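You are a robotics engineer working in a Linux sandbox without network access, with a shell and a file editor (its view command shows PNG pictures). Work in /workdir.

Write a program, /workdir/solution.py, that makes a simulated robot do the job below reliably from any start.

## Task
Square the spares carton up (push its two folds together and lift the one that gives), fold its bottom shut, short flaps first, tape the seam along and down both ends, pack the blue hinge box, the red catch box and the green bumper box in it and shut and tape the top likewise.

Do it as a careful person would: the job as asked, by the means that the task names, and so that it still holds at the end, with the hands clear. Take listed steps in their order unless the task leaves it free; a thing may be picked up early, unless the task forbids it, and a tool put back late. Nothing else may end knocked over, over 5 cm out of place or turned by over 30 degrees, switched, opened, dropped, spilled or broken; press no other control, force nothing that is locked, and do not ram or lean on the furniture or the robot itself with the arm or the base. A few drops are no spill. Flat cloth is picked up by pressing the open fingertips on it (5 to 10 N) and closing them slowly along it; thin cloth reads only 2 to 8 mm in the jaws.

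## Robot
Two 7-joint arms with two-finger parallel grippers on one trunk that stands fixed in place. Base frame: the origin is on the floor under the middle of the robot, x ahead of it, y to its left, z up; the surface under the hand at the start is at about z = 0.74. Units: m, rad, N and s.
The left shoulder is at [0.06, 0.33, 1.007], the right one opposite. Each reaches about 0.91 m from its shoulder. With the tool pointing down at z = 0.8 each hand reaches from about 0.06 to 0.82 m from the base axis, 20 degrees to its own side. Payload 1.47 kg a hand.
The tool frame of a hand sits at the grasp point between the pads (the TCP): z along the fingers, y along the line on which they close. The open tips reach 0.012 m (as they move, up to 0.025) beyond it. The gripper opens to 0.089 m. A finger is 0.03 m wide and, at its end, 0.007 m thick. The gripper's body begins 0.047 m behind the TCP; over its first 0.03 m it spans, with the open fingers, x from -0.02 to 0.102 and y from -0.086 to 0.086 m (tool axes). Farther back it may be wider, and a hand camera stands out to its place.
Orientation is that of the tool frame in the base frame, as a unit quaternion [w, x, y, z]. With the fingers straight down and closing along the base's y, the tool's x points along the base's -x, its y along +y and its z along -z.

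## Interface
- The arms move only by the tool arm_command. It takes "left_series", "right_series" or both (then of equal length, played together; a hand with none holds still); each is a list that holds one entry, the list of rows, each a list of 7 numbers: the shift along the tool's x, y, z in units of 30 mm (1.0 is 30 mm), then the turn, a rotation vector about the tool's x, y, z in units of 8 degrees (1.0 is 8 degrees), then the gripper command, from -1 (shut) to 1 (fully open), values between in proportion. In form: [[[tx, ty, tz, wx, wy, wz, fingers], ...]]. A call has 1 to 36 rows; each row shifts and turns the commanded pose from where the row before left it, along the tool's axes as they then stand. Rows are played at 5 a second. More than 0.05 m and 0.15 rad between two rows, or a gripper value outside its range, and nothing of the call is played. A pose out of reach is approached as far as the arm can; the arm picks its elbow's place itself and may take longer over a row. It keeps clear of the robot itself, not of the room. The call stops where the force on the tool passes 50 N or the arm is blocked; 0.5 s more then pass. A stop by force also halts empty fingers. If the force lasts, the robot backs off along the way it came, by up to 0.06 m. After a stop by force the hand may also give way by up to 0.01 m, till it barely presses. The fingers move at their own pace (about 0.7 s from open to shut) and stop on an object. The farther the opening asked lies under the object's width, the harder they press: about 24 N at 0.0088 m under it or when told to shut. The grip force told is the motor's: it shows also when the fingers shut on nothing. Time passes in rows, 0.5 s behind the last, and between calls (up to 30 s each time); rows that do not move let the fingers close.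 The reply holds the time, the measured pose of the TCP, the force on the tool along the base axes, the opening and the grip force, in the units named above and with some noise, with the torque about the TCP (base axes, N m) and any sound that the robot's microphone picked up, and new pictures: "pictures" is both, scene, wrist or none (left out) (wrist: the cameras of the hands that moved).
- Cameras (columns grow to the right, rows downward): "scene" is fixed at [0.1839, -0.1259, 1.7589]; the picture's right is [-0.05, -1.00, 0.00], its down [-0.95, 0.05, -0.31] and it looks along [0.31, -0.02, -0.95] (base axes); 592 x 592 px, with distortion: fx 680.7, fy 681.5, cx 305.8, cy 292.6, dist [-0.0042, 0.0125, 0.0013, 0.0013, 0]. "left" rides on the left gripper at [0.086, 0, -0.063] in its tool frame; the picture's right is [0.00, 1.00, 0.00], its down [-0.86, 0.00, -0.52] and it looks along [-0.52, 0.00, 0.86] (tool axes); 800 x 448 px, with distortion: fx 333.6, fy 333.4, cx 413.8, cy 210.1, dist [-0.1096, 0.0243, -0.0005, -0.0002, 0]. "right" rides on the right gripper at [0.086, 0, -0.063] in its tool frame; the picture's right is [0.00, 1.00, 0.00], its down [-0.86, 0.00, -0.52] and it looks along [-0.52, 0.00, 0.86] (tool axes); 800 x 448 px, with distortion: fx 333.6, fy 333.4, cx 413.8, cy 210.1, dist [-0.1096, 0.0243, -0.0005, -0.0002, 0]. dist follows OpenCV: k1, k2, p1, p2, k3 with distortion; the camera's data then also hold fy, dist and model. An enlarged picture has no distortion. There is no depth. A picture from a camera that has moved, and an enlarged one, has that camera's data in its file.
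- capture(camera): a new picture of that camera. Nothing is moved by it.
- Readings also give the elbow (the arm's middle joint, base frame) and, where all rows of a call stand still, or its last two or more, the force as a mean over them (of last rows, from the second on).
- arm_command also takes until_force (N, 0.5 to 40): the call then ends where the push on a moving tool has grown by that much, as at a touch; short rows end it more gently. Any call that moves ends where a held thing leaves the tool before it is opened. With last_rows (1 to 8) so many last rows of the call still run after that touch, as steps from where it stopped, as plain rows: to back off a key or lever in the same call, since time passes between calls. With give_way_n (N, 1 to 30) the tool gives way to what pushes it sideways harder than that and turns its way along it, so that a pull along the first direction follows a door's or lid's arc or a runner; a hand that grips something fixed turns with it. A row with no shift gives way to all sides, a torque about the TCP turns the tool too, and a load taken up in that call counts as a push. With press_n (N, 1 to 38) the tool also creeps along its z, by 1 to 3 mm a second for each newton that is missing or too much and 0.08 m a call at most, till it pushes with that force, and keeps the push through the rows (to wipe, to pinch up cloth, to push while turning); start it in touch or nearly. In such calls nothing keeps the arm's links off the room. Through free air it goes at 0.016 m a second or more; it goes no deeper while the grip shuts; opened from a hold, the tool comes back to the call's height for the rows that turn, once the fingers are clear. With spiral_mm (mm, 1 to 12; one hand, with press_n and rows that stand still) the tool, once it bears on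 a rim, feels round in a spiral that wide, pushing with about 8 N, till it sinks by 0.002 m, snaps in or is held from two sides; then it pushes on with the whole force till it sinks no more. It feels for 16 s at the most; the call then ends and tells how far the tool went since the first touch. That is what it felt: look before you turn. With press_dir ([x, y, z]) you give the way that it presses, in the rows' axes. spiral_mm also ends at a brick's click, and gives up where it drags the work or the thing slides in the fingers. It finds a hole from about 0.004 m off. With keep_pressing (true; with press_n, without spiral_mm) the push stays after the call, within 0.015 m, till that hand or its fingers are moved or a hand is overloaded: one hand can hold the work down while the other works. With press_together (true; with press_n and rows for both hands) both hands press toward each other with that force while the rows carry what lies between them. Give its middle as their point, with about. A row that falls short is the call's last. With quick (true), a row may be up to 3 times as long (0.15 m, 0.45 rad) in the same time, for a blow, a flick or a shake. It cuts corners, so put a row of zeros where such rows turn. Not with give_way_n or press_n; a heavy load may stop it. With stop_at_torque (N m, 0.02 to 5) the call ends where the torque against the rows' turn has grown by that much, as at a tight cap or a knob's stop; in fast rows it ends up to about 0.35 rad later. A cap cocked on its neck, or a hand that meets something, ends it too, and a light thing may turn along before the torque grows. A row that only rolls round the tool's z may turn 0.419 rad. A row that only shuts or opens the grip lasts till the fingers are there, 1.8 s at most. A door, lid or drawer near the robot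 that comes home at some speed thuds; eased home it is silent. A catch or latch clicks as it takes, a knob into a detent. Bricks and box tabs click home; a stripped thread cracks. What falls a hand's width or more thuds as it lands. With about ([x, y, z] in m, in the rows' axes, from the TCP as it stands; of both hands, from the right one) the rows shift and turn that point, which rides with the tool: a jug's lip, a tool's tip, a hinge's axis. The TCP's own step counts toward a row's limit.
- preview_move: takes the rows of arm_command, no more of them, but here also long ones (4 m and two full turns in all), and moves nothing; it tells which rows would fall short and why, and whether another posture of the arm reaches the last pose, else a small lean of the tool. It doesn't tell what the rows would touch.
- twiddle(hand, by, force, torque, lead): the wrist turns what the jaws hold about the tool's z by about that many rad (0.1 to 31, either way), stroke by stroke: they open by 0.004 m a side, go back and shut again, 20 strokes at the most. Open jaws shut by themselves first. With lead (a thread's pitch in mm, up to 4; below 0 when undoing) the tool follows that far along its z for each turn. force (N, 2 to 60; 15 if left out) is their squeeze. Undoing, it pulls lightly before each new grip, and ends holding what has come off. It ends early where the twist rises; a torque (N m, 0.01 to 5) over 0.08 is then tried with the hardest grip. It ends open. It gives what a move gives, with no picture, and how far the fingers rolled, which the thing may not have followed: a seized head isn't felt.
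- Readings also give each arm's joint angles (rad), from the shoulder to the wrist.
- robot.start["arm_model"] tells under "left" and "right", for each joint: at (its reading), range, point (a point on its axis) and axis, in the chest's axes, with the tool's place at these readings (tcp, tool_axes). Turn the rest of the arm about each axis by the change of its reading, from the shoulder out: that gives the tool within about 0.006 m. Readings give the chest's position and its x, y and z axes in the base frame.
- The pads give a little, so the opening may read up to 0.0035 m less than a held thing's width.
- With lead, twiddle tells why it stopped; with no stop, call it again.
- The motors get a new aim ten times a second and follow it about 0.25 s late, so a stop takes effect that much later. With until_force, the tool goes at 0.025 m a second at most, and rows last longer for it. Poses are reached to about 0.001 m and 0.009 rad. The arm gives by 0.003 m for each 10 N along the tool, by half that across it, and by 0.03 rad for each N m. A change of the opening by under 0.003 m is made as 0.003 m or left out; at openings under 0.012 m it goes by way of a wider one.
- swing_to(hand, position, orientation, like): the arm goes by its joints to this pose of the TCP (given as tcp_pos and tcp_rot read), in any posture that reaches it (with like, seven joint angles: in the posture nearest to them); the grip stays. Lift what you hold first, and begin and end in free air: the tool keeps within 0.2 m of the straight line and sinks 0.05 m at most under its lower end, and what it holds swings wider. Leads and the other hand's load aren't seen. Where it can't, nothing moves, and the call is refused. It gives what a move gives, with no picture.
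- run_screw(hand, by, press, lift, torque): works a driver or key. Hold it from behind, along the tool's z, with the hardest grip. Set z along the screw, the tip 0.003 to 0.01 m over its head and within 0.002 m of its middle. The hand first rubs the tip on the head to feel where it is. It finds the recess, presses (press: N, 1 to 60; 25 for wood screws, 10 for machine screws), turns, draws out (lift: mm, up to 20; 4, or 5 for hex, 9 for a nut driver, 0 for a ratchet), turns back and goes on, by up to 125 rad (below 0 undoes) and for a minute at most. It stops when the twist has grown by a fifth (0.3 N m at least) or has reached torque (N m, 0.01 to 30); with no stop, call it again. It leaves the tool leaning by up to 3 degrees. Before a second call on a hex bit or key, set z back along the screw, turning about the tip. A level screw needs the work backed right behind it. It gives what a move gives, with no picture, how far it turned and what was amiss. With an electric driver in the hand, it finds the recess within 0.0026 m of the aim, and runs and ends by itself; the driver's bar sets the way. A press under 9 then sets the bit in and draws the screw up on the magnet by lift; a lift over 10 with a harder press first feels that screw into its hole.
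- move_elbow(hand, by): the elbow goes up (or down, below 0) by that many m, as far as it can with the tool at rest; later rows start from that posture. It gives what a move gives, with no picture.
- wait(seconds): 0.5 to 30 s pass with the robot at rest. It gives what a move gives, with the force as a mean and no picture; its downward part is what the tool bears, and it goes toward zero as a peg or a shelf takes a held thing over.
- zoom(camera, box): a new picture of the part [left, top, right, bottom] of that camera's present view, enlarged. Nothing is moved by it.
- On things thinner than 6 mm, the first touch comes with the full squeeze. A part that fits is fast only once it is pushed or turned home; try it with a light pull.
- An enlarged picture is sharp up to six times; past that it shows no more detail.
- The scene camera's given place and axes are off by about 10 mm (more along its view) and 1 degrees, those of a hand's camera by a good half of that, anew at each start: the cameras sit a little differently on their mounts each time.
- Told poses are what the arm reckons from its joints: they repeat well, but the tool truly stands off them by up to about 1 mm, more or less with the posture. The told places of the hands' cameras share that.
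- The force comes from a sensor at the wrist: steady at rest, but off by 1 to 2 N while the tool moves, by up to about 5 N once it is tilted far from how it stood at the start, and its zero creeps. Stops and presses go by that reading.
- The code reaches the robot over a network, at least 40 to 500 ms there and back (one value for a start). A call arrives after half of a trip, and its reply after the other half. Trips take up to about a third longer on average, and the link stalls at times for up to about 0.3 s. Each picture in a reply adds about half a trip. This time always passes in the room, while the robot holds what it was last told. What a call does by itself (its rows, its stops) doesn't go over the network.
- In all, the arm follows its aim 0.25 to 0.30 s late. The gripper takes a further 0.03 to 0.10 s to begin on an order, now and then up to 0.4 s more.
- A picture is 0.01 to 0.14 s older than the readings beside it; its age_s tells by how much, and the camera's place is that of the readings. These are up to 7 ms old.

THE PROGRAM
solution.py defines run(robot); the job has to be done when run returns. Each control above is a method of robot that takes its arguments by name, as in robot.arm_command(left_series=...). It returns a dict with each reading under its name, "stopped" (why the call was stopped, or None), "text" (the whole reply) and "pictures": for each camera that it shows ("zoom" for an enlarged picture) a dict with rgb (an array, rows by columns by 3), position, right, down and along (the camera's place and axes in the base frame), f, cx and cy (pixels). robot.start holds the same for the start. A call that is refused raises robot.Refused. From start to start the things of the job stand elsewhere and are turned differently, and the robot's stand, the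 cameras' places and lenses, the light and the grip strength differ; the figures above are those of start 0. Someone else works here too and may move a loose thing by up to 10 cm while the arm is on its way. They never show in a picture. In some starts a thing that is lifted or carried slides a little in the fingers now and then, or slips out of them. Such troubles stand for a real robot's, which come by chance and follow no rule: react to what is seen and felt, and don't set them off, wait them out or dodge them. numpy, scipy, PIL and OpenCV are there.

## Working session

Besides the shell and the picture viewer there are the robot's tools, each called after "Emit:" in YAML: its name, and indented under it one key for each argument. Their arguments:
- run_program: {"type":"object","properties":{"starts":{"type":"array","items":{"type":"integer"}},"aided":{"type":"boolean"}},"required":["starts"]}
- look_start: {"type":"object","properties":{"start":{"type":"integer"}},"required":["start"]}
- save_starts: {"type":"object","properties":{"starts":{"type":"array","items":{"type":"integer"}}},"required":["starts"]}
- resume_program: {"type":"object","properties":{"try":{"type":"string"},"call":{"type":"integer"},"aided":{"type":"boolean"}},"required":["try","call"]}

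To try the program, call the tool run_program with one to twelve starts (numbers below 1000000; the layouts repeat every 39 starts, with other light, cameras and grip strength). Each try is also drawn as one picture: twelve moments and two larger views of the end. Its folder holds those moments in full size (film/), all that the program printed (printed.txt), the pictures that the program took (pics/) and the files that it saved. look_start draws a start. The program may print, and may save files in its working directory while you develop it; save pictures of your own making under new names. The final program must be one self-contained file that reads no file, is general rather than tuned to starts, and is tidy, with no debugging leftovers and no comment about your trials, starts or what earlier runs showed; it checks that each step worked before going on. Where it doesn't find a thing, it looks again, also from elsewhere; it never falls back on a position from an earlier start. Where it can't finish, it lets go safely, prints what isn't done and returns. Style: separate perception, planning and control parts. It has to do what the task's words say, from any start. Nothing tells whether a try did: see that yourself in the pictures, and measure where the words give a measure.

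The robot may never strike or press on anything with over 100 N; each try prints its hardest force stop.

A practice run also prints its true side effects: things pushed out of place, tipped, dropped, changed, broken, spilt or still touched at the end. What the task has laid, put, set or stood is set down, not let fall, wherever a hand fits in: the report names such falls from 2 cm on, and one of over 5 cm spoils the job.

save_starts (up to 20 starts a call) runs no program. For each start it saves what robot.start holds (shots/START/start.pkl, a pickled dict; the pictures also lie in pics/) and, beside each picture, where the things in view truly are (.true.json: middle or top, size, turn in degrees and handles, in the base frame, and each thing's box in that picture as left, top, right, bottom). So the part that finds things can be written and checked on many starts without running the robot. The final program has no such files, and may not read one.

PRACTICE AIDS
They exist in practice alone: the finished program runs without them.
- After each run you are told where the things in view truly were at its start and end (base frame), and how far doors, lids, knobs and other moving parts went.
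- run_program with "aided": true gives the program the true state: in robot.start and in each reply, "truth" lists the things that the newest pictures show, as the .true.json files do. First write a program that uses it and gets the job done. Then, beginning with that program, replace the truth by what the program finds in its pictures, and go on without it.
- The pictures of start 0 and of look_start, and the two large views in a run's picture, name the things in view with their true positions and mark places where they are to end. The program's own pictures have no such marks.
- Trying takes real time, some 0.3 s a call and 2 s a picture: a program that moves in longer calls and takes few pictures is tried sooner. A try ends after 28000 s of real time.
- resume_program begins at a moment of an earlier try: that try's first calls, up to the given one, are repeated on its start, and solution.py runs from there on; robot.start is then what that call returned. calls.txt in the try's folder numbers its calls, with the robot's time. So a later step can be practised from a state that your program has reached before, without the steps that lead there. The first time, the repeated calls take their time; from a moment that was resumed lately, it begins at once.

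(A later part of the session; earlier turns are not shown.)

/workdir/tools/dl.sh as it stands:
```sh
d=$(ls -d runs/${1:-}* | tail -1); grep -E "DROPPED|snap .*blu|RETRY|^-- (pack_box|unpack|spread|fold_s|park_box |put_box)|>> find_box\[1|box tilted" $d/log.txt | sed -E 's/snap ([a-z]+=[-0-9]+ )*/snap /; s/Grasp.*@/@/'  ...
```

```bash
cd /workdir; tools/dl.sh
```

```text
-- pack_box blue @250
-- pack_box blue @258
DROPPED blue 0.18
!!!! RETRY Failure('a hand lost what it held') pack>pack_box>touch
   snap blu(-0.018,-0.006,0.024)y90t5
-- unpack_box blue @279
  >> find_box[1] blue (0.4400,-0.1520) h138.1 s=0.58 ERR (-1.0,1.0) h-2.9 0.6s
-- park_box blue @283
  >> find_box[1] blue (0.4369,-0.1526) h141.9 s=0.59 ERR (-4.1,0.4) h0.9 0.6s
  >> find_box[1] blue (0.4371,-0.1530) h142.0 s=0.60 ERR (-3.9,-0.0) h1.0 0.5s
-- put_box left pose (0.4391,0.3187,0.7848) z(0.090,0.128,-0.988) @298
-- pack_box blue @305
-- pack_box red @319
DROPPED red 0.18
!!!! RETRY Failure('a hand lost what it held') pack>pack_box>touch
   snap blu(-0.056,-0.003,0.025)y93t0 red(0.010,-0.009,0.025)y84t5
-- unpack_box red @339
  >> find_box[1] red (0.4213,-0.1692) h126.4 s=0.39 ERR (1.3,2.8) h-8.6 1.4s
-- park_box red @343
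  >> find_box[1] red (0.4199,-0.1692) h128.8 s=0.42 ERR (-0.1,2.8) h-6.2 3.4s
-- put_box left pose (0.4240,0.3186,0.7874) z(0.090,0.128,-0.988) @352
!!!! RETRY Failure('a hand lost what it held') pack>unpack_box>park_box>put_box>go_over>go_over>travel
   snap blu(-0.055,-0.002,0.025)y94t0
-- pack_box red @363
-- spread_boxes @380
-- pack_box green @386
  >> find_box[1] green (0.6875,0.2933) h149.1 s=0.77 ERR (0.5,-1.7) h1.1 0.5s
-- spread_boxes @395
-- pack_box green @402
DROPPED green 0.18
!!!! RETRY Failure('a hand lost what it held') pack>pack_box>touch
   snap blu(-0.073,-0.002,0.025)y90t0 red(0.074,-0.003,0.026)y92t0 gre(0.002,-0.002,0.018)y94t0
!!!! RETRY Failure('the green box was nowhere to be seen') see_boxes>search
   snap blu(-0.072,-0.002,0.025)y90t0 red(0.075,-0.002,0.026)y92t0 gre(0.003,-0.002,0.018)y94t0
!!!! RETRY Failure('the green box was nowhere to be seen') see_boxes>search
   snap blu(-0.072,-0.002,0.025)y90t0 red(0.075,-0.003,0.026)y92t0 gre(0.003,-0.002,0.018)y94t0
   snap blu(-0.072,-0.002,0.025)y90t0 red(0.075,-0.003,0.026)y92t0 gre(0.003,-0.002,0.018)y94t0
```

```bash
cd /workdir; ls; wc -l prog/*.py
```

```text
__pycache__
exp
out
pics
prog
prog_ctx10a
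prog_ctx4
runs
shots
solution.py
src
start0
tools
   174 prog/dev.py
   324 prog/p0_base.py
   438 prog/p1_perception.py
   515 prog/p2_planning.py
   216 prog/p3_control.py
   675 prog/p4_job.py
  2342 total
```

```bash
cd /workdir; cat prog/p4_job.py
```

```text
# ======================================================================================
# The job: knowing where things are
# ======================================================================================

class Scene:
    """Looks at the things on the table, and remembers where they were seen last."""

    def __init__(self, arms):
        self.arms = arms
        self.cameras = {hand: Camera() for hand in HANDS}
        self.carton = self.gun = self.edges = None
        self.boxes = dict.fromkeys(BOX_SIZES)  # those that are not packed yet

    @property
    def safe_height(self):
        """A height at which the hands pass over the carton."""
        if not self.carton or self.carton.corner < rad(15):
            return 0.88
        return {LYING: 0.97, BOTTOM_UP: 1.05, UPRIGHT: 0.99}[self.carton.stance]

    def others(self, colour):
        return [box for box in self.boxes.values() if box.colour != colour]

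    def obstacles(self, colour=None):
        """What a hand has to keep clear of: the carton once it stands, and the boxes of any other colour than this."""
        return [room_taken(self.carton)] * (self.carton.stance == UPRIGHT) + (self.others(colour) if colour else [])

    def glance(self, *hands):
        """Pictures from where the hands are."""
        return [View(self.arms.picture(hand), self.cameras[hand], self.arms.pose(hand)) for hand in hands]

    def look(self, poses, hands=HANDS):
        self.arms.go_over({hand: poses[hand] for hand in hands}, self.safe_height)
        return self.glance(*hands)

    def search(self, name, find, views=(), hands=HANDS, least=0.42):
        """Finds a small thing in the views, or else by looking over the table from one place after another."""
        found = find(views)
        for ahead in (0.62, 0.74, 0.46):
            if found[1] < SURE:
                found = best_of([found, find(self.look(overviews(ahead), hands))])
        if found[1] < least:
            raise Failure(f"the {name} was nowhere to be seen")
        return found[0]

    def survey(self):
        """Finds the flat carton, calibrates the cameras on it, and finds the table's edges, the gun and the boxes."""
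        for hand, pose in overviews(0.62).items():
            self.arms.swing(hand, pose)
        views = self.glance(*HANDS)
        for turn in np.radians([0, 15, -15]):
            middle = spot_flat_carton(views)[0].middle
            views += self.look(looks_at(middle, turn))
            views += self.look(looks_at(middle, turn + rad(35), 0.2, 0.24))
            carton, support = find_flat_carton(views, list(self.cameras.values()))
            if support > SURE + 0.1:
                break
        else:
            raise Failure("the flat carton was nowhere to be seen")
        self.carton = carton
        views = [View(view.picture, view.camera, view.tool) for view in views]  # the fingers' places are known now
        self.edges = find_table_edges(views)
        self.gun = self.search("tape gun", find_gun, views)
        self.see_boxes(views)

    def has_fallen_in(self, colour):
        return bool(self.boxes[colour]) and is_inside(self.boxes[colour], self.carton)

    def find_box(self, colour, views):
        """Passes over the gun's red parts, and over what is in the carton unless the box has fallen in."""
        circles = [(part.middle[:2], 0.05) for part in self.gun.blocks()]
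        if self.carton.stance == UPRIGHT and not self.has_fallen_in(colour):
            circles.append((self.carton.xy, 0.088))
        return find_box(views, colour, circles)

    def see_boxes(self, views):
        """Finds the boxes that are not packed, on the table or else in the carton."""
        for colour in self.boxes:
            find = partial(self.find_box, colour)
            if self.carton.stance == UPRIGHT and find(views)[1] < SURE and shows_inside(views, self.carton, colour):
                self.boxes[colour] = Box(colour, self.carton.xy, self.carton.heading + pi / 2, BOX_SIZES[colour])
            else:
                self.boxes[colour] = self.search(f"{colour} box", find, views)

    def see_fallen_box(self, colour):
        """Looks into the carton with the left hand. The box may lie askew there, so that it shows only roughly."""
        box, _ = self.find_box(colour, self.glance("left"))
        if not box or not is_inside(box, self.carton):
            raise Failure(f"the {colour} box is not seen in the carton")
        self.boxes[colour] = box
        return box

    def see_box(self, colour, hand):
        """Looks at a box from where the hand is. Tells whether it lies about where it was thought to."""
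        last, views = self.boxes[colour], self.glance(hand)
        box, support = find_box_again(views[0], last)
        if support < CERTAIN:
            box = self.search(f"{colour} box", lambda views: best_of([(box, support), self.find_box(colour, views)]), views)
        self.boxes[colour] = replace(box, heading=last.heading + wrap(box.heading - last.heading, pi))
        return box.is_at(last, 0.02, rad(15))

    def see_gun(self, pose):
        """Looks at the gun with the right hand at `pose`. Tells whether it lies about where it was thought to."""
        last = self.gun
        self.arms.go_over({"right": pose}, self.safe_height)
        self.arms.move({"right": pose})
        self.gun = self.search("tape gun", find_gun, self.glance("right"), ("right",), least=0.25)
        return self.gun.is_at(last, 0.02, rad(10))

    def see_gun_hold(self, last=GUN_HOLD):
        """The right hand's pose in the axes of the gun that it holds, or None if the gun does not show."""
        hold, support = find_gun_hold(self.glance("right")[0], last)
        return hold if support > SURE else None

    def see_carton(self, *guesses, hands=HANDS, views=()):
        """Finds the carton, as it was or like one of the guesses, in the views or else from one place after another."""
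        guesses = [*guesses, self.carton]
        self.carton = guesses[0]
        found = find_carton(views, guesses) if views else (None, 0.0)
        for turn, out, up in ((0.0, 0.27, 0.33), (rad(35), 0.27, 0.36), (rad(10), 0.2, 0.42)):
            if found[1] < SURE:
                views = self.look(looks_at(self.carton.middle, turn, out, up), hands)
                found = find_carton(views, guesses)
        if found[1] < SURE:
            raise Failure("the carton could not be made out")
        self.carton = found[0]
        return views

    def see_flaps(self, angles, **options):
        """Finds the standing carton, whose upper flaps should be at these angles in degrees now."""
        return self.see_carton(replace(self.carton, flaps=np.r_[np.radians(angles), self.carton.flaps[4:]]), **options)

    def see_tape(self):
        """Tells whether the carton's upper end is shut, with tape along the seam and down both ends."""
        views = self.see_flaps([90, 90, 90, 90])
        views += self.look(looks_at(self.carton.middle, rad(55), 0.27, 0.3), ("right",))
        taped = max(find_tape(views, self.carton)) < 0.005
        if taped:  # the angles of shut flaps hardly show
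            self.carton = replace(self.carton, flaps=np.r_[np.full(4, pi / 2), self.carton.flaps[4:]])
        return taped


# ======================================================================================
# The job: its steps
# ======================================================================================

class Job:
    """The steps. Each starts from what has been seen, checks what it did, and may be run again after a failure."""

    def __init__(self, robot):
        self.arms = Arms(robot)
        self.scene = Scene(self.arms)
        self.gun_home = None
        self.free_slots = list(SLOTS)
        self.taken_from = {}  # the pose in which a hand gripped the box that it holds

    @property
    def carton(self):
        return self.scene.carton

    def steps(self):
        return [("finding the things", self.scene.survey),
                ("squaring the carton", self.square_carton),
                ("shutting and taping the bottom", partial(self.seal, BOTTOM_UP)),
                ("turning the carton over", partial(self.bring_carton, UPRIGHT)),
                ("packing the boxes", self.pack),
                ("shutting and taping the top", partial(self.seal, UPRIGHT)),
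                ("taking the hands away", partial(self.step_aside, *HANDS))]

    def persist(self, step, tries=6):
        """Runs a step; after a failure lets go, looks at everything anew and runs it again."""
        for tried in range(1, tries + 1):
            try:
                if tried > 1 and self.scene.gun:
                    self.scene.see_boxes(self.scene.see_carton() + self.scene.look(overviews(0.62)))
                return step()
            except Failure:
                self.let_go()
                if tried == tries:
                    raise

    def let_go(self):
        """Lifts the hands clear, and puts what they hold back where it came from."""
        arms = self.arms
        with suppress(Failure):
            arms.rise(HANDS, 1.0, speed=0.06)
        for hand, pose in self.taken_from.items():
            with suppress(Failure):
                if hand in arms.loads:
                    self.put_box(hand, pose)
        self.taken_from.clear()
        with suppress(Failure):
            if self.gun_home:
                self.return_gun()

    def go_over(self, goals):
        self.arms.go_over(goals, self.scene.safe_height)

    def step_aside(self, *hands):
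        away = {hand: ASIDE[hand] for hand in hands if not self.arms.aim[hand].is_near(ASIDE[hand], 0.05, 1.0)}
        if away:
            self.go_over(away)

    # ---- moving boxes

    def hover(self, hand, pose):
        if not self.arms.aim[hand].is_near(pose, 0.02, 0.2):
            self.step_aside(*(other for other in HANDS if other != hand))
            self.go_over({hand: pose.opened(OPEN)})
            self.arms.move({hand: pose.opened(OPEN)})

    def hover_at_box(self, colour, hand, pose):
        """Takes the hand to `pose` above a box. Tells whether the box still lies there."""
        self.hover(hand, pose)
        if not self.scene.see_box(colour, hand):
            return False
        self.hover(hand, pose)  # it may have had to look from elsewhere
        return True

    def pick_box(self, colour, grasp):
        """Takes the box and lifts it. Tells whether that worked."""
        arms, scene, hand = self.arms, self.scene, grasp.hand
        for least_support in (SURE, 0.0):  # if it lay right after all, the last look was dazzled
            if not self.hover_at_box(colour, hand, grasp.pose(scene.boxes[colour]).moved(Z * HOVER)):
                break
            box = scene.boxes[colour]
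            pose = grasp.pose(box)
            arms.move({hand: pose.moved(Z * (grasp.depth + 0.02))})
            if (not arms.touch({hand: [pose, pose]}, force=5.0)
                    and find_box_again(scene.glance(hand)[0], box)[1] >= least_support
                    and arms.grip(hand, grasp.width(box))):
                self.taken_from[hand] = pose
                arms.attempt({hand: arms.aim[hand].moved(Z * 0.05)}, speed=0.1)
                return hand in arms.loads
            arms.release(hand, pose.gap)
            arms.move({hand: [pose.moved(Z * 0.045), pose.moved(Z * HOVER).opened(OPEN)]})
        return False

    def put_box(self, hand, pose):
        """Sets the box that the hand holds down on the table."""
        self.go_over({hand: pose.opened(None)})
        self.arms.move({hand: pose.moved(Z * 0.045).opened(None)})
        self.arms.set_down(hand, pose, pose.gap)
        self.arms.move({hand: [pose.moved(Z * 0.045), pose.moved(Z * HOVER).opened(OPEN)]})

    def free_grasp(self, box):
        """How the box would be taken if the other boxes were not there."""
        return moving_grasp(box, self.scene.obstacles(), self.arms.models)

    def find_parking(self, box, grasp):
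        """The box where the hand can put it, where it hinders nothing and from where it can be packed; or None."""
        scene, models = self.scene, self.arms.models
        obstacles = scene.obstacles(box.colour)
        waiting = [(other, self.free_grasp(other)) for other in scene.others(box.colour)]
        for place in parking_places(box, grasp, obstacles, scene.edges):
            if (not in_the_way(place, self.carton, 0.007) and not any(hems_in(place, *entry) for entry in waiting)
                    and all(models[grasp.hand].reaches_easily(grasp.pose(place).moved(Z * up)) for up in (0.0, HOVER))
                    and packing_grasp(place, obstacles, models)):
                return place
        return None

    def park_box(self, colour, taking=None):
        """Tries to move a box to a free place beside the work. Tells whether there was a way to try."""
        box = self.scene.boxes[colour]
        if taking:
            grasp = Grasp(taking.hand, taking.turn, taking.lean, PACKING_DEPTH)
        else:
            grasp = taking = moving_grasp(box, self.scene.obstacles(colour), self.arms.models)
        place = grasp and self.find_parking(box, grasp)
        if place and self.pick_box(colour, taking):
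            self.put_box(grasp.hand, grasp.pose(place))
            self.scene.boxes[colour] = place
            self.scene.see_box(colour, grasp.hand)
        return bool(place)

    def pull_box(self, colour):
        """Draws a box that cannot be gripped where it lies along under the fingertips; one on end falls flat."""
        arms, scene = self.arms, self.scene
        hand, start, end = pull_path(scene.boxes[colour], scene.obstacles(), scene.edges, arms.models)
        expected = scene.boxes[colour].xy
        if self.hover_at_box(colour, hand, start.moved(Z * 0.06).backed(0.05)):
            start, end = (pose.moved(np.r_[scene.boxes[colour].xy - expected, 0]) for pose in (start, end))
            arms.move({hand: [start.moved(Z * 0.03), start.moved(Z * 0.004)]}, speed=0.06)
            arms.push({hand: [(-Z, 6.0)]}, most=0.025)
            arms.move({hand: end.moved(arms.aim[hand].p - start.p)}, speed=0.06)
            arms.move({hand: [end.moved(Z * 0.03), end.moved(Z * 0.06).backed(0.05).opened(OPEN)]})
            scene.see_box(colour, hand)

    def park_boxes(self, is_due):
        """Parks the boxes for which `is_due` holds, as far as there is room; one that hems them in may go first."""
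        scene = self.scene
        for _ in range(10):
            due = sorted(filter(is_due, scene.boxes.values()), key=lambda box: box.xy[0])
            grasps = [self.free_grasp(box) for box in due]
            stuck = [box for box, grasp in zip(due, grasps) if not grasp]
            neighbours = [other for box, grasp in zip(due, grasps) for other in scene.others(box.colour)
                          if hems_in(other, box, grasp)]
            if stuck:
                self.pull_box(stuck[0].colour)
            elif not any(self.park_box(box.colour) for box in due + neighbours):
< truncated lines 303-382 >
...ton()

    # ---- turning

    def bring_carton(self, stance):
        """Stands the carton at the place for taping."""
        for _ in range(6):
            if self.carton.is_at(replace(FOR_TAPING, stance=stance), 0.025, rad(7)):
                return
            self.carry(*next_carry(self.carton, stance))
        raise Failure(f"the carton could not be stood {stance}")

    def carry(self, goal, rolls):
        """Clamps the carton by its ends and sets it down as `goal`, the hands rolling from one angle to the other."""
        arms, carton = self.arms, self.carton
        touching = clamp(carton.middle, carton.heading, rolls[0])
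        self.go_over(parted(touching, carton, 0.06))
        arms.raise_elbows()
        arms.move(shifted(parted(touching, carton, 0.06), Z * 0.03), speed=0.1)
        arms.approach(together([parted(touching, carton, distance) for distance in (0.03, 0.004)]))
        arms.push({hand: [(-SIDE[hand] * carton.along, 11.0)] for hand in HANDS}, most=0.025)
        spread = (arms.aim["right"].p - touching["right"].p) @ carton.along
        arms.attempt(carry_path(carton, goal, rolls, spread), speed=0.1)
        held = {hand: arms.aim[hand] for hand in HANDS}
        lowest = clamp(goal.middle - Z * 0.008, goal.heading, rolls[1], spread)["left"].p[2]
        arms.attempt(shifted(held, Z * (lowest - held["left"].p[2])), speed=0.015, hold=0, until_force=2.5)
        outward = unit(held["right"].p - held["left"].p)
        arms.move({hand: arms.aim[hand].moved(SIDE[hand] * outward * 0.035) for hand in HANDS}, speed=0.05)
        self.scene.see_carton(goal)

    # ---- shutting and taping

    def seal(self, stance):
        """Folds the upper end shut and tapes it."""
        self.bring_carton(stance)
        if min(self.carton.flaps[[0, 2]]) > rad(55) and self.scene.see_tape():
            return
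        for _ in range(3):
            if min(self.carton.flaps[[1, 3]]) < rad(82) and max(self.carton.flaps[[0, 2]]) < rad(20):
                self.fold_short_flaps()
        free = self.fold_long_flaps()
        self.pick_gun()
        self.tape(free)
        self.return_gun()
        if not self.scene.see_tape():
            raise Failure("the tape does not run along the seam and down both ends")

    def fold_short_flaps(self):
        """Bends them far into the carton and holds them there, so that they spring back only to level."""
        arms, carton = self.arms, self.carton
        poses_at = partial(on_short_flaps, carton)
        first = min(carton.flaps[[1, 3]]) - rad(25)
        self.go_over(poses_at(first))
        arms.approach(poses_at(first))
        arms.move(sweep(poses_at, first, rad(149)), speed=0.05)
        arms.wait(15)
        arms.move(sweep(poses_at, rad(149), rad(65)), speed=0.08)
        self.scene.see_flaps(np.degrees(carton.flaps[:4]) * [1, 0, 1, 0] + [0, 85, 0, 85])

    def fold_long_flaps(self):
        """Folds them down, and leaves the left hand holding its one. Returns what the hands felt when free."""
        arms, carton = self.arms, self.carton
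        poses_at = partial(on_long_flaps, carton)
        first = min(carton.flaps[[0, 2]]) - rad(22)
        behind = {hand: pose.backed(0.06) for hand, pose in poses_at(first).items()}
        self.go_over(behind)
        arms.move(behind)
        arms.approach(poses_at(first))
        free = arms.forces()
        if arms.touch(sweep(poses_at, first, max(first, rad(60))), force=13.0):
            arms.move(together([poses_at(first), behind]), speed=0.05)
            raise Failure("the long flaps jammed")
        arms.move(sweep(poses_at, max(first, rad(60)), rad(93)), speed=0.04)
        arms.push({"right": [(-Z, 12.0)]}, most=0.02, free=free)
        nearer = sweep(partial(poses_at, radius=0.026), rad(25), rad(90))  # leaves the seam free for the gun
        arms.move({"left": sweep(poses_at, rad(90), rad(35))["left"] + nearer["left"]}, speed=0.06)
        arms.push({"left": [(-Z, 16.0)]}, most=0.03, free=free)
        arms.move({"right": sweep(poses_at, rad(90), rad(40))["right"]}, speed=0.08)
        self.hold_flap(free)
        self.scene.see_flaps([90, 90, 55, 90], hands=("right",))
        if self.carton.flaps[0] < rad(75):
            raise Failure("the left hand does not hold its flap down")
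        return free

    def hold_flap(self, free):
        self.arms.push({"left": [(-Z, 20.0), (self.carton.across, 0.0)]}, most=0.03, free=free)

    def pick_gun(self):
        arms = self.arms
        for _ in range(4):
            if not self.scene.see_gun(above_gun(self.scene.gun)):
                continue
            gun = self.scene.gun
            pose = gun.place.then(GUN_HOLD).opened(GUN_GAP)
            arms.move({"right": pose.moved(Z * 0.05)})
            if not arms.touch({"right": [pose, pose]}, force=5.0) and arms.grip("right", GUN_HANDLE_WIDTH):
                hold = self.scene.see_gun_hold()
                if hold and hold.is_near(GUN_HOLD, 0.008, rad(6)):
                    self.gun_home = self.gun_home or gun
                    arms.move({"right": arms.aim["right"].moved(Z * 0.10)}, speed=0.08)
                    return
            arms.release("right", GUN_GAP)
            arms.move({"right": pose.moved(Z * 0.10)})
        raise Failure("the tape gun could not be gripped")

    def return_gun(self):
        """Lays the gun where it came from, and makes sure that it lies there."""
        arms, scene, home = self.arms, self.scene, self.gun_home
        if "right" in arms.loads:
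            if arms.aim["right"].p[2] > home.place.p[2] + 0.13:
                arms.travel({"right": carrying_pose(self.carton)})
            pose = home.place.then(scene.see_gun_hold() or GUN_HOLD)
            arms.travel({"right": pose.moved(Z * 0.10)})
            arms.move({"right": pose.moved(Z * 0.02)}, speed=0.08)
            arms.set_down("right", pose, GUN_GAP)
            arms.move({"right": arms.aim["right"].moved(Z * 0.08)})
        elif self.carton.xy[1] < FOR_TURNING.xy[1] - 0.05:  # it has fallen: the hand needs room beside it
            scene.see_carton()
            self.carry(replace(FOR_TURNING, stance=self.carton.stance, flaps=self.carton.flaps), np.radians([15, 15]))
        scene.gun = home
        for _ in range(10):
            if not scene.see_gun(gun_overview(scene.gun)):
                continue
            if scene.gun.is_at(home, 0.03, rad(15)):
                self.gun_home = None
                return
            self.lead_gun(next(filter(arms.models["right"].follows, rescue_paths(scene.gun, home)), None))
        raise Failure("the tape gun could not be put back")

    def lead_gun(self, path):
        """Grips the handle of the fallen gun at the start of the path, and lets go of it at its end."""
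        if not path:
            raise Failure("the tape gun lies out of reach")
        arms, start = self.arms, path[0].opened(GUN_GAP)
        self.go_over({"right": start})
        arms.touch({"right": [start, start]}, force=5.0)
        if arms.aim["right"].is_near(start, 0.01, 0.1) and arms.grip("right", GUN_HANDLE_WIDTH):
            arms.attempt({"right": path}, speed=0.08, spin=0.5)
        arms.release("right", GUN_GAP)
        arms.attempt({"right": arms.aim["right"].backed(0.04)}, speed=0.08)

    def tape(self, free):
        """Tapes the seam with the gun in the right hand, then takes both hands off the carton."""
        arms = self.arms
        arms.travel({"right": carrying_pose(self.carton)})
        hold = self.checked_hold(GUN_HOLD)
        self.hold_flap(free)
        try:
            self.lay_tape(hold)
        finally:
            arms.rise(("right",), carrying_pose(self.carton).p[2], speed=0.06)
            arms.travel({"right": carrying_pose(self.carton)})
            arms.move({"left": arms.aim["left"].moved(Z * 0.04)}, speed=0.05)

    def checked_hold(self, last):
        """How the gun lies in the fingers now."""
        hold = self.scene.see_gun_hold(last)
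        if not hold or not hold.is_near(GUN_HOLD, 0.025, rad(12)):
            raise Failure("the tape gun has slipped in the fingers")
        return hold

    def lay_tape(self, hold):
        """Rolls up the far end, along the seam and down the near end, and cuts the tape there."""
        arms, carton = self.arms, self.carton
        end = LENGTH / 2 + CARD + ROLLER_RADIUS

        def go(*stations, speed):
            """Takes the roller through stations: along the seam, up from it, and the gun's tilt in degrees."""
            arms.move({"right": [taping_pose(carton, hold, along, up, rad(tilt)) for along, up, tilt in stations]},
                      speed=speed, spin=0.4)

        def press(way, force, give, free=None):
            """Presses the roller on the carton, and tells how far it had to go."""
            before = arms.aim["right"].p
            arms.push({"right": [(way, force)]}, most=0.035, free=free, give=give)
            return (arms.aim["right"].p - before) @ way

        go((-end - 0.015, 0.07, 20), speed=0.15)
        hold = self.checked_hold(hold)
        go((-end - 0.015, 0.0, 8), (-end - 0.012, -0.03, 2), (-end - 0.005, -0.044, 0), speed=0.08)
        wall = -end - 0.005 + press(carton.along, 5.8, 0.0015)
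        felt = (arms.pose("right").then(hold.inverse()).apply(GUN_ROLLER) - carton.top) @ carton.along
        go((wall, -0.005, 6), speed=0.03)
        carton = replace(carton, xy=carton.xy + carton.along[:2] * np.clip(felt + end - 0.003, -0.008, 0.008))
        go((-end - 0.006, 0.0, 8), (-end - 0.006, 0.065, 20), (-0.089, 0.065, 20), speed=0.08)
        hold, free = self.checked_hold(hold), arms.forces()
        go((-0.089, 0.014, 20), speed=0.04)  # the roller brings the right-hand flap down
        top = 0.014 - press(-Z, 10.0, 0.0006, free)
        go((-0.05, top, 27), (0.0, top, 38), speed=0.035)
        top -= press(-Z, 7.5, 0.0007, free)  # the gun gives more as it tilts
        go((0.05, top, 50), speed=0.035)
        top -= press(-Z, 6.2, 0.0009, free)
        go((0.094, top - 0.001, 58), speed=0.035)
        go((0.105, 0.018, 58), speed=0.05)
        hold = self.checked_hold(hold)
        go((end + 0.01, 0.012, 58), (end + 0.012, -0.008, 58), speed=0.05)
        wall = end + 0.012 - press(-carton.along, 6.0, 0.0009)
        go((wall, -0.043, 58), speed=0.03)
        go((end + 0.01, -0.042, 58), (end + 0.02, -0.04, 30), speed=0.05)  # tilted so, the blade meets the wall
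        press(-carton.along, 4.0, 0.0009)
        go((end + 0.045, -0.02, 30), (end + 0.045, 0.07, 20), speed=0.08)

    # ---- packing

    def pack(self):
        for _ in range(15):
            if not self.scene.boxes:
                return
            self.bring_carton(UPRIGHT)
            if max(self.carton.flaps[[0, 2]]) > rad(-30):
                self.splay_long_flaps()
                continue
            fallen = list(filter(self.scene.has_fallen_in, self.scene.boxes))
            if fallen:
                self.unpack_box(fallen[0])
                continue
            # A box that lies on its side goes last, into the middle, where the short flaps pass over it.
            colour = min(self.scene.boxes, key=lambda colour: self.scene.boxes[colour].size[2] > 0.039)
            self.park_boxes(lambda box: box.colour == colour and self.is_unhandy(box))
            self.step_aside("right")
            if self.free_slots[0] == MIDDLE_SLOT:
                self.spread_boxes()
            self.pack_box(colour)
        raise Failure(f"these boxes are not in the carton: {', '.join(self.scene.boxes)}")

    def splay_long_flaps(self):
        """Bends them outward, to make room for the hand."""
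        arms, carton = self.arms, self.carton
        poses_at = partial(inside_long_flaps, carton)
        first = max(carton.flaps[[0, 2]]) + rad(20)
        self.go_over(poses_at(first))
        arms.approach(poses_at(first))
        arms.move(sweep(poses_at, first, rad(-92)), speed=0.05)
        arms.wait(5)
        arms.move(sweep(poses_at, rad(-92), rad(-20)), speed=0.08)
        self.scene.see_flaps([-48, 0, -48, 0])

    def unpack_box(self, colour):
        """Takes a box that has fallen into the carton out again, to set it in properly; if that fails, it stays."""
        scene = self.scene
        for _ in range(3):
            self.hover("left", spreading_pose(self.carton).moved(Z * 0.18))
            grasp = unpacking_grasp(self.carton, scene.see_fallen_box(colour))
            if grasp and self.park_box(colour, grasp) and not scene.has_fallen_in(colour):
                return
        along = (scene.boxes.pop(colour).xy - self.carton.xy) @ self.carton.along[:2]
        self.free_slots.remove(min(self.free_slots, key=lambda slot: abs(slot[0] - along)))

    def spread_boxes(self):
        """Pushes the first two boxes to the carton's ends."""
        arms, pose = self.arms, spreading_pose(self.carton)
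        self.go_over({"left": pose})
        arms.move({"left": pose.moved(Z * 0.11)}, speed=0.06)
        arms.approach({"left": pose}, force=4.0)
        arms.move({"left": [pose.opened(gap) for gap in (0.03, 0.045, 0.058, 0.068, 0.068)]})
        arms.release("left", 0.055)
        arms.move({"left": arms.aim["left"].moved(Z * 0.2)})

    def pack_box(self, colour):
        arms, scene = self.arms, self.scene
        grasp = packing_grasp(scene.boxes[colour], scene.obstacles(colour), arms.models)
        if not grasp:
            raise Failure(f"the {colour} box lies where it cannot be taken")
        if not self.pick_box(colour, grasp):
            return
        box = scene.boxes[colour]
        above, pose = packing_path(self.carton, grasp, box, self.free_slots[0])
        self.go_over({"left": above})
        arms.move({"left": above})
        if not arms.touch({"left": pose.moved(Z * 0.01)}, force=5.0):
            arms.touch({"left": pose.moved(-Z * 0.012)}, force=2.5, speed=0.015)
        if arms.aim["left"].p[2] > pose.p[2] + 0.02:
            arms.move({"left": above}, speed=0.06)
            raise Failure(f"the {colour} box did not go down to the carton's floor")
        arms.release("left", box.size[1] + 0.006)
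        arms.move({"left": [arms.aim["left"].backed(0.03), above]}, speed=0.06)
        flaps = self.carton.flaps
        views = scene.see_carton(views=scene.glance("left"))
        scene.carton = replace(self.carton, flaps=flaps)  # their angles do not show well from straight above
        if not shows_inside(views, self.carton, colour):
            raise Failure(f"the {colour} box is not seen in the carton")
        del scene.boxes[colour], self.free_slots[0]


def run(robot):
    job = Job(robot)
    steps = job.steps()
    for i, (name, step) in enumerate(steps):
        try:
            job.persist(step)
        except Failure as failure:
            print(f"Stopped while {name}: {failure}. Not done: {', '.join(name for name, _ in steps[i:])}.")
            return
    print("The carton is packed, and taped at the bottom and the top.")
```

```bash
cd /workdir; sed -n 300,385p prog/p4_job.py
```

```text
            if stuck:
                self.pull_box(stuck[0].colour)
            elif not any(self.park_box(box.colour) for box in due + neighbours):
                return
            if self.arms.aim["right"].p[1] > 0:
                self.step_aside("right")

    def is_unhandy(self, box):
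        return not packing_grasp(box, self.scene.obstacles(box.colour), self.arms.models)

    # ---- squaring

    def square_carton(self):
        for _ in range(12):
            if self.carton.corner > rad(76):
                return
            self.park_boxes(lambda box: in_the_way(box, self.carton))
            flat = self.carton.corner < rad(15)
            if not self.carton.is_at(FOR_SQUARING, 0.025 if flat else 0.045, rad(7 if flat else 10)):
                self.slide_carton(next_slide(self.carton))
            elif flat:
                self.park_boxes(lambda box: in_the_way(box, self.carton) or self.is_unhandy(box))
                self.lift_fold()
            else:
                self.bend_past_square()
        raise Failure("the carton did not come square")

    def slide_carton(self, goal):
        arms, carton = self.arms, self.carton
        paths = drag_path(carton, goal)
        starts = {hand: path[0] for hand, path in paths.items()}
        self.go_over(starts)
        arms.move(shifted(starts, Z * (0.04 + WIDTH * sin(carton.corner))))
        free = arms.forces()
        arms.approach(shifted(starts, Z * 0.006), force=12.0)
        arms.push({hand: [(-Z, 9.0)] for hand in HANDS}, most=0.03, free=free)
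        arms.move({hand: [pose.at_height(arms.aim[hand].p[2]) for pose in path] for hand, path in paths.items()},
                  speed=0.08)
        self.scene.see_carton(replace(goal, corner=carton.corner))

    def lift_fold(self):
        """Pushes the two folds together and lifts the one that gives."""
        arms, carton = self.arms, self.carton
        starts = {"left": at_fold(carton, "left", rad(8), 0.012), "right": at_fold(carton, "right", rad(17), 0.012)}
        self.go_over(starts)
        arms.move(shifted(starts, Z * 0.045))
        arms.approach(shifted(starts, Z * 0.003))
        free = arms.forces()
        arms.push({hand: [(-Z, 3.0)] for hand in HANDS}, most=0.015)
        resting = dict(arms.aim)
        arms.push({hand: [(-SIDE[hand] * carton.along, 32.0), (-Z, 3.0)] for hand in HANDS}, most=0.06, free=free)
        squeeze = sum((resting[hand].p - arms.aim[hand].p) @ carton.along * SIDE[hand] - 0.012 for hand in HANDS) / 2
        lift = partial(lift_path, carton, parted(arms.aim, carton, squeeze))
        arms.move(lift(squeeze, np.radians([4, 7, 10])), speed=0.012)
        arms.move(lift(squeeze, np.radians([15, 25, 40])), speed=0.03)
        if (arms.forces()["right"] - free["right"]) @ carton.along < 11.0:  # more: it rises in one piece, still flat
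            arms.move(lift(squeeze, np.radians([50, 60, 68])), speed=0.04)
            arms.move(lift(0.0, np.radians([55, 40, 30])), speed=0.08)
        else:
            arms.move(lift(0.0, np.radians([25, 10, 3])), speed=0.05)
        arms.move(parted({hand: arms.aim[hand] for hand in HANDS}, carton, 0.02))
        self.scene.see_carton(replace(carton, corner=rad(27)))

    def bend_past_square(self):
        """Pushes the lifted fold over so far that the carton is square once it has sprung back."""
        arms, carton = self.arms, self.carton
        seats = on_folds(carton, carton.corner)
        apart = parted(seats, carton, 0.022)  # the right fingertip has to pass the overhanging fold
        self.go_over(apart)
        arms.move(shifted(apart, Z * 0.05), speed=0.1)
        arms.approach(together([apart, parted(seats, carton, 0.004)]))
        arms.push({hand: [(-SIDE[hand] * carton.along, 2.3)] for hand in HANDS}, most=0.025)
        carton = replace(carton, xy=carton.xy + sum(arms.aim[hand].p - seats[hand].p for hand in HANDS)[:2] / 2)
        self.scene.carton = replace(carton, corner=rad(85))
        arms.move(sweep(partial(on_folds, carton), carton.corner + rad(5), rad(108)), speed=0.045)
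        arms.move({"left": [arms.aim["left"].moved(Z * up - carton.along * out)
                            for out, up in ((0.04, 0.04), (0.11, 0.08))]})
        arms.move({"right": [straddle(carton, corner, 0.003) for corner in np.radians([116, 124, 130, 135])]}, speed=0.04)
        arms.wait(3)
        arms.move({"right": [straddle(carton, corner, 0.0) for corner in np.radians([125, 115, 105, 95])]
                   + [straddle(carton, corner, -0.006).moved(carton.along * 0.005) for corner in np.radians([85, 72])]},
                  speed=0.06)
        self.scene.see_carton()

    # ---- turning
```

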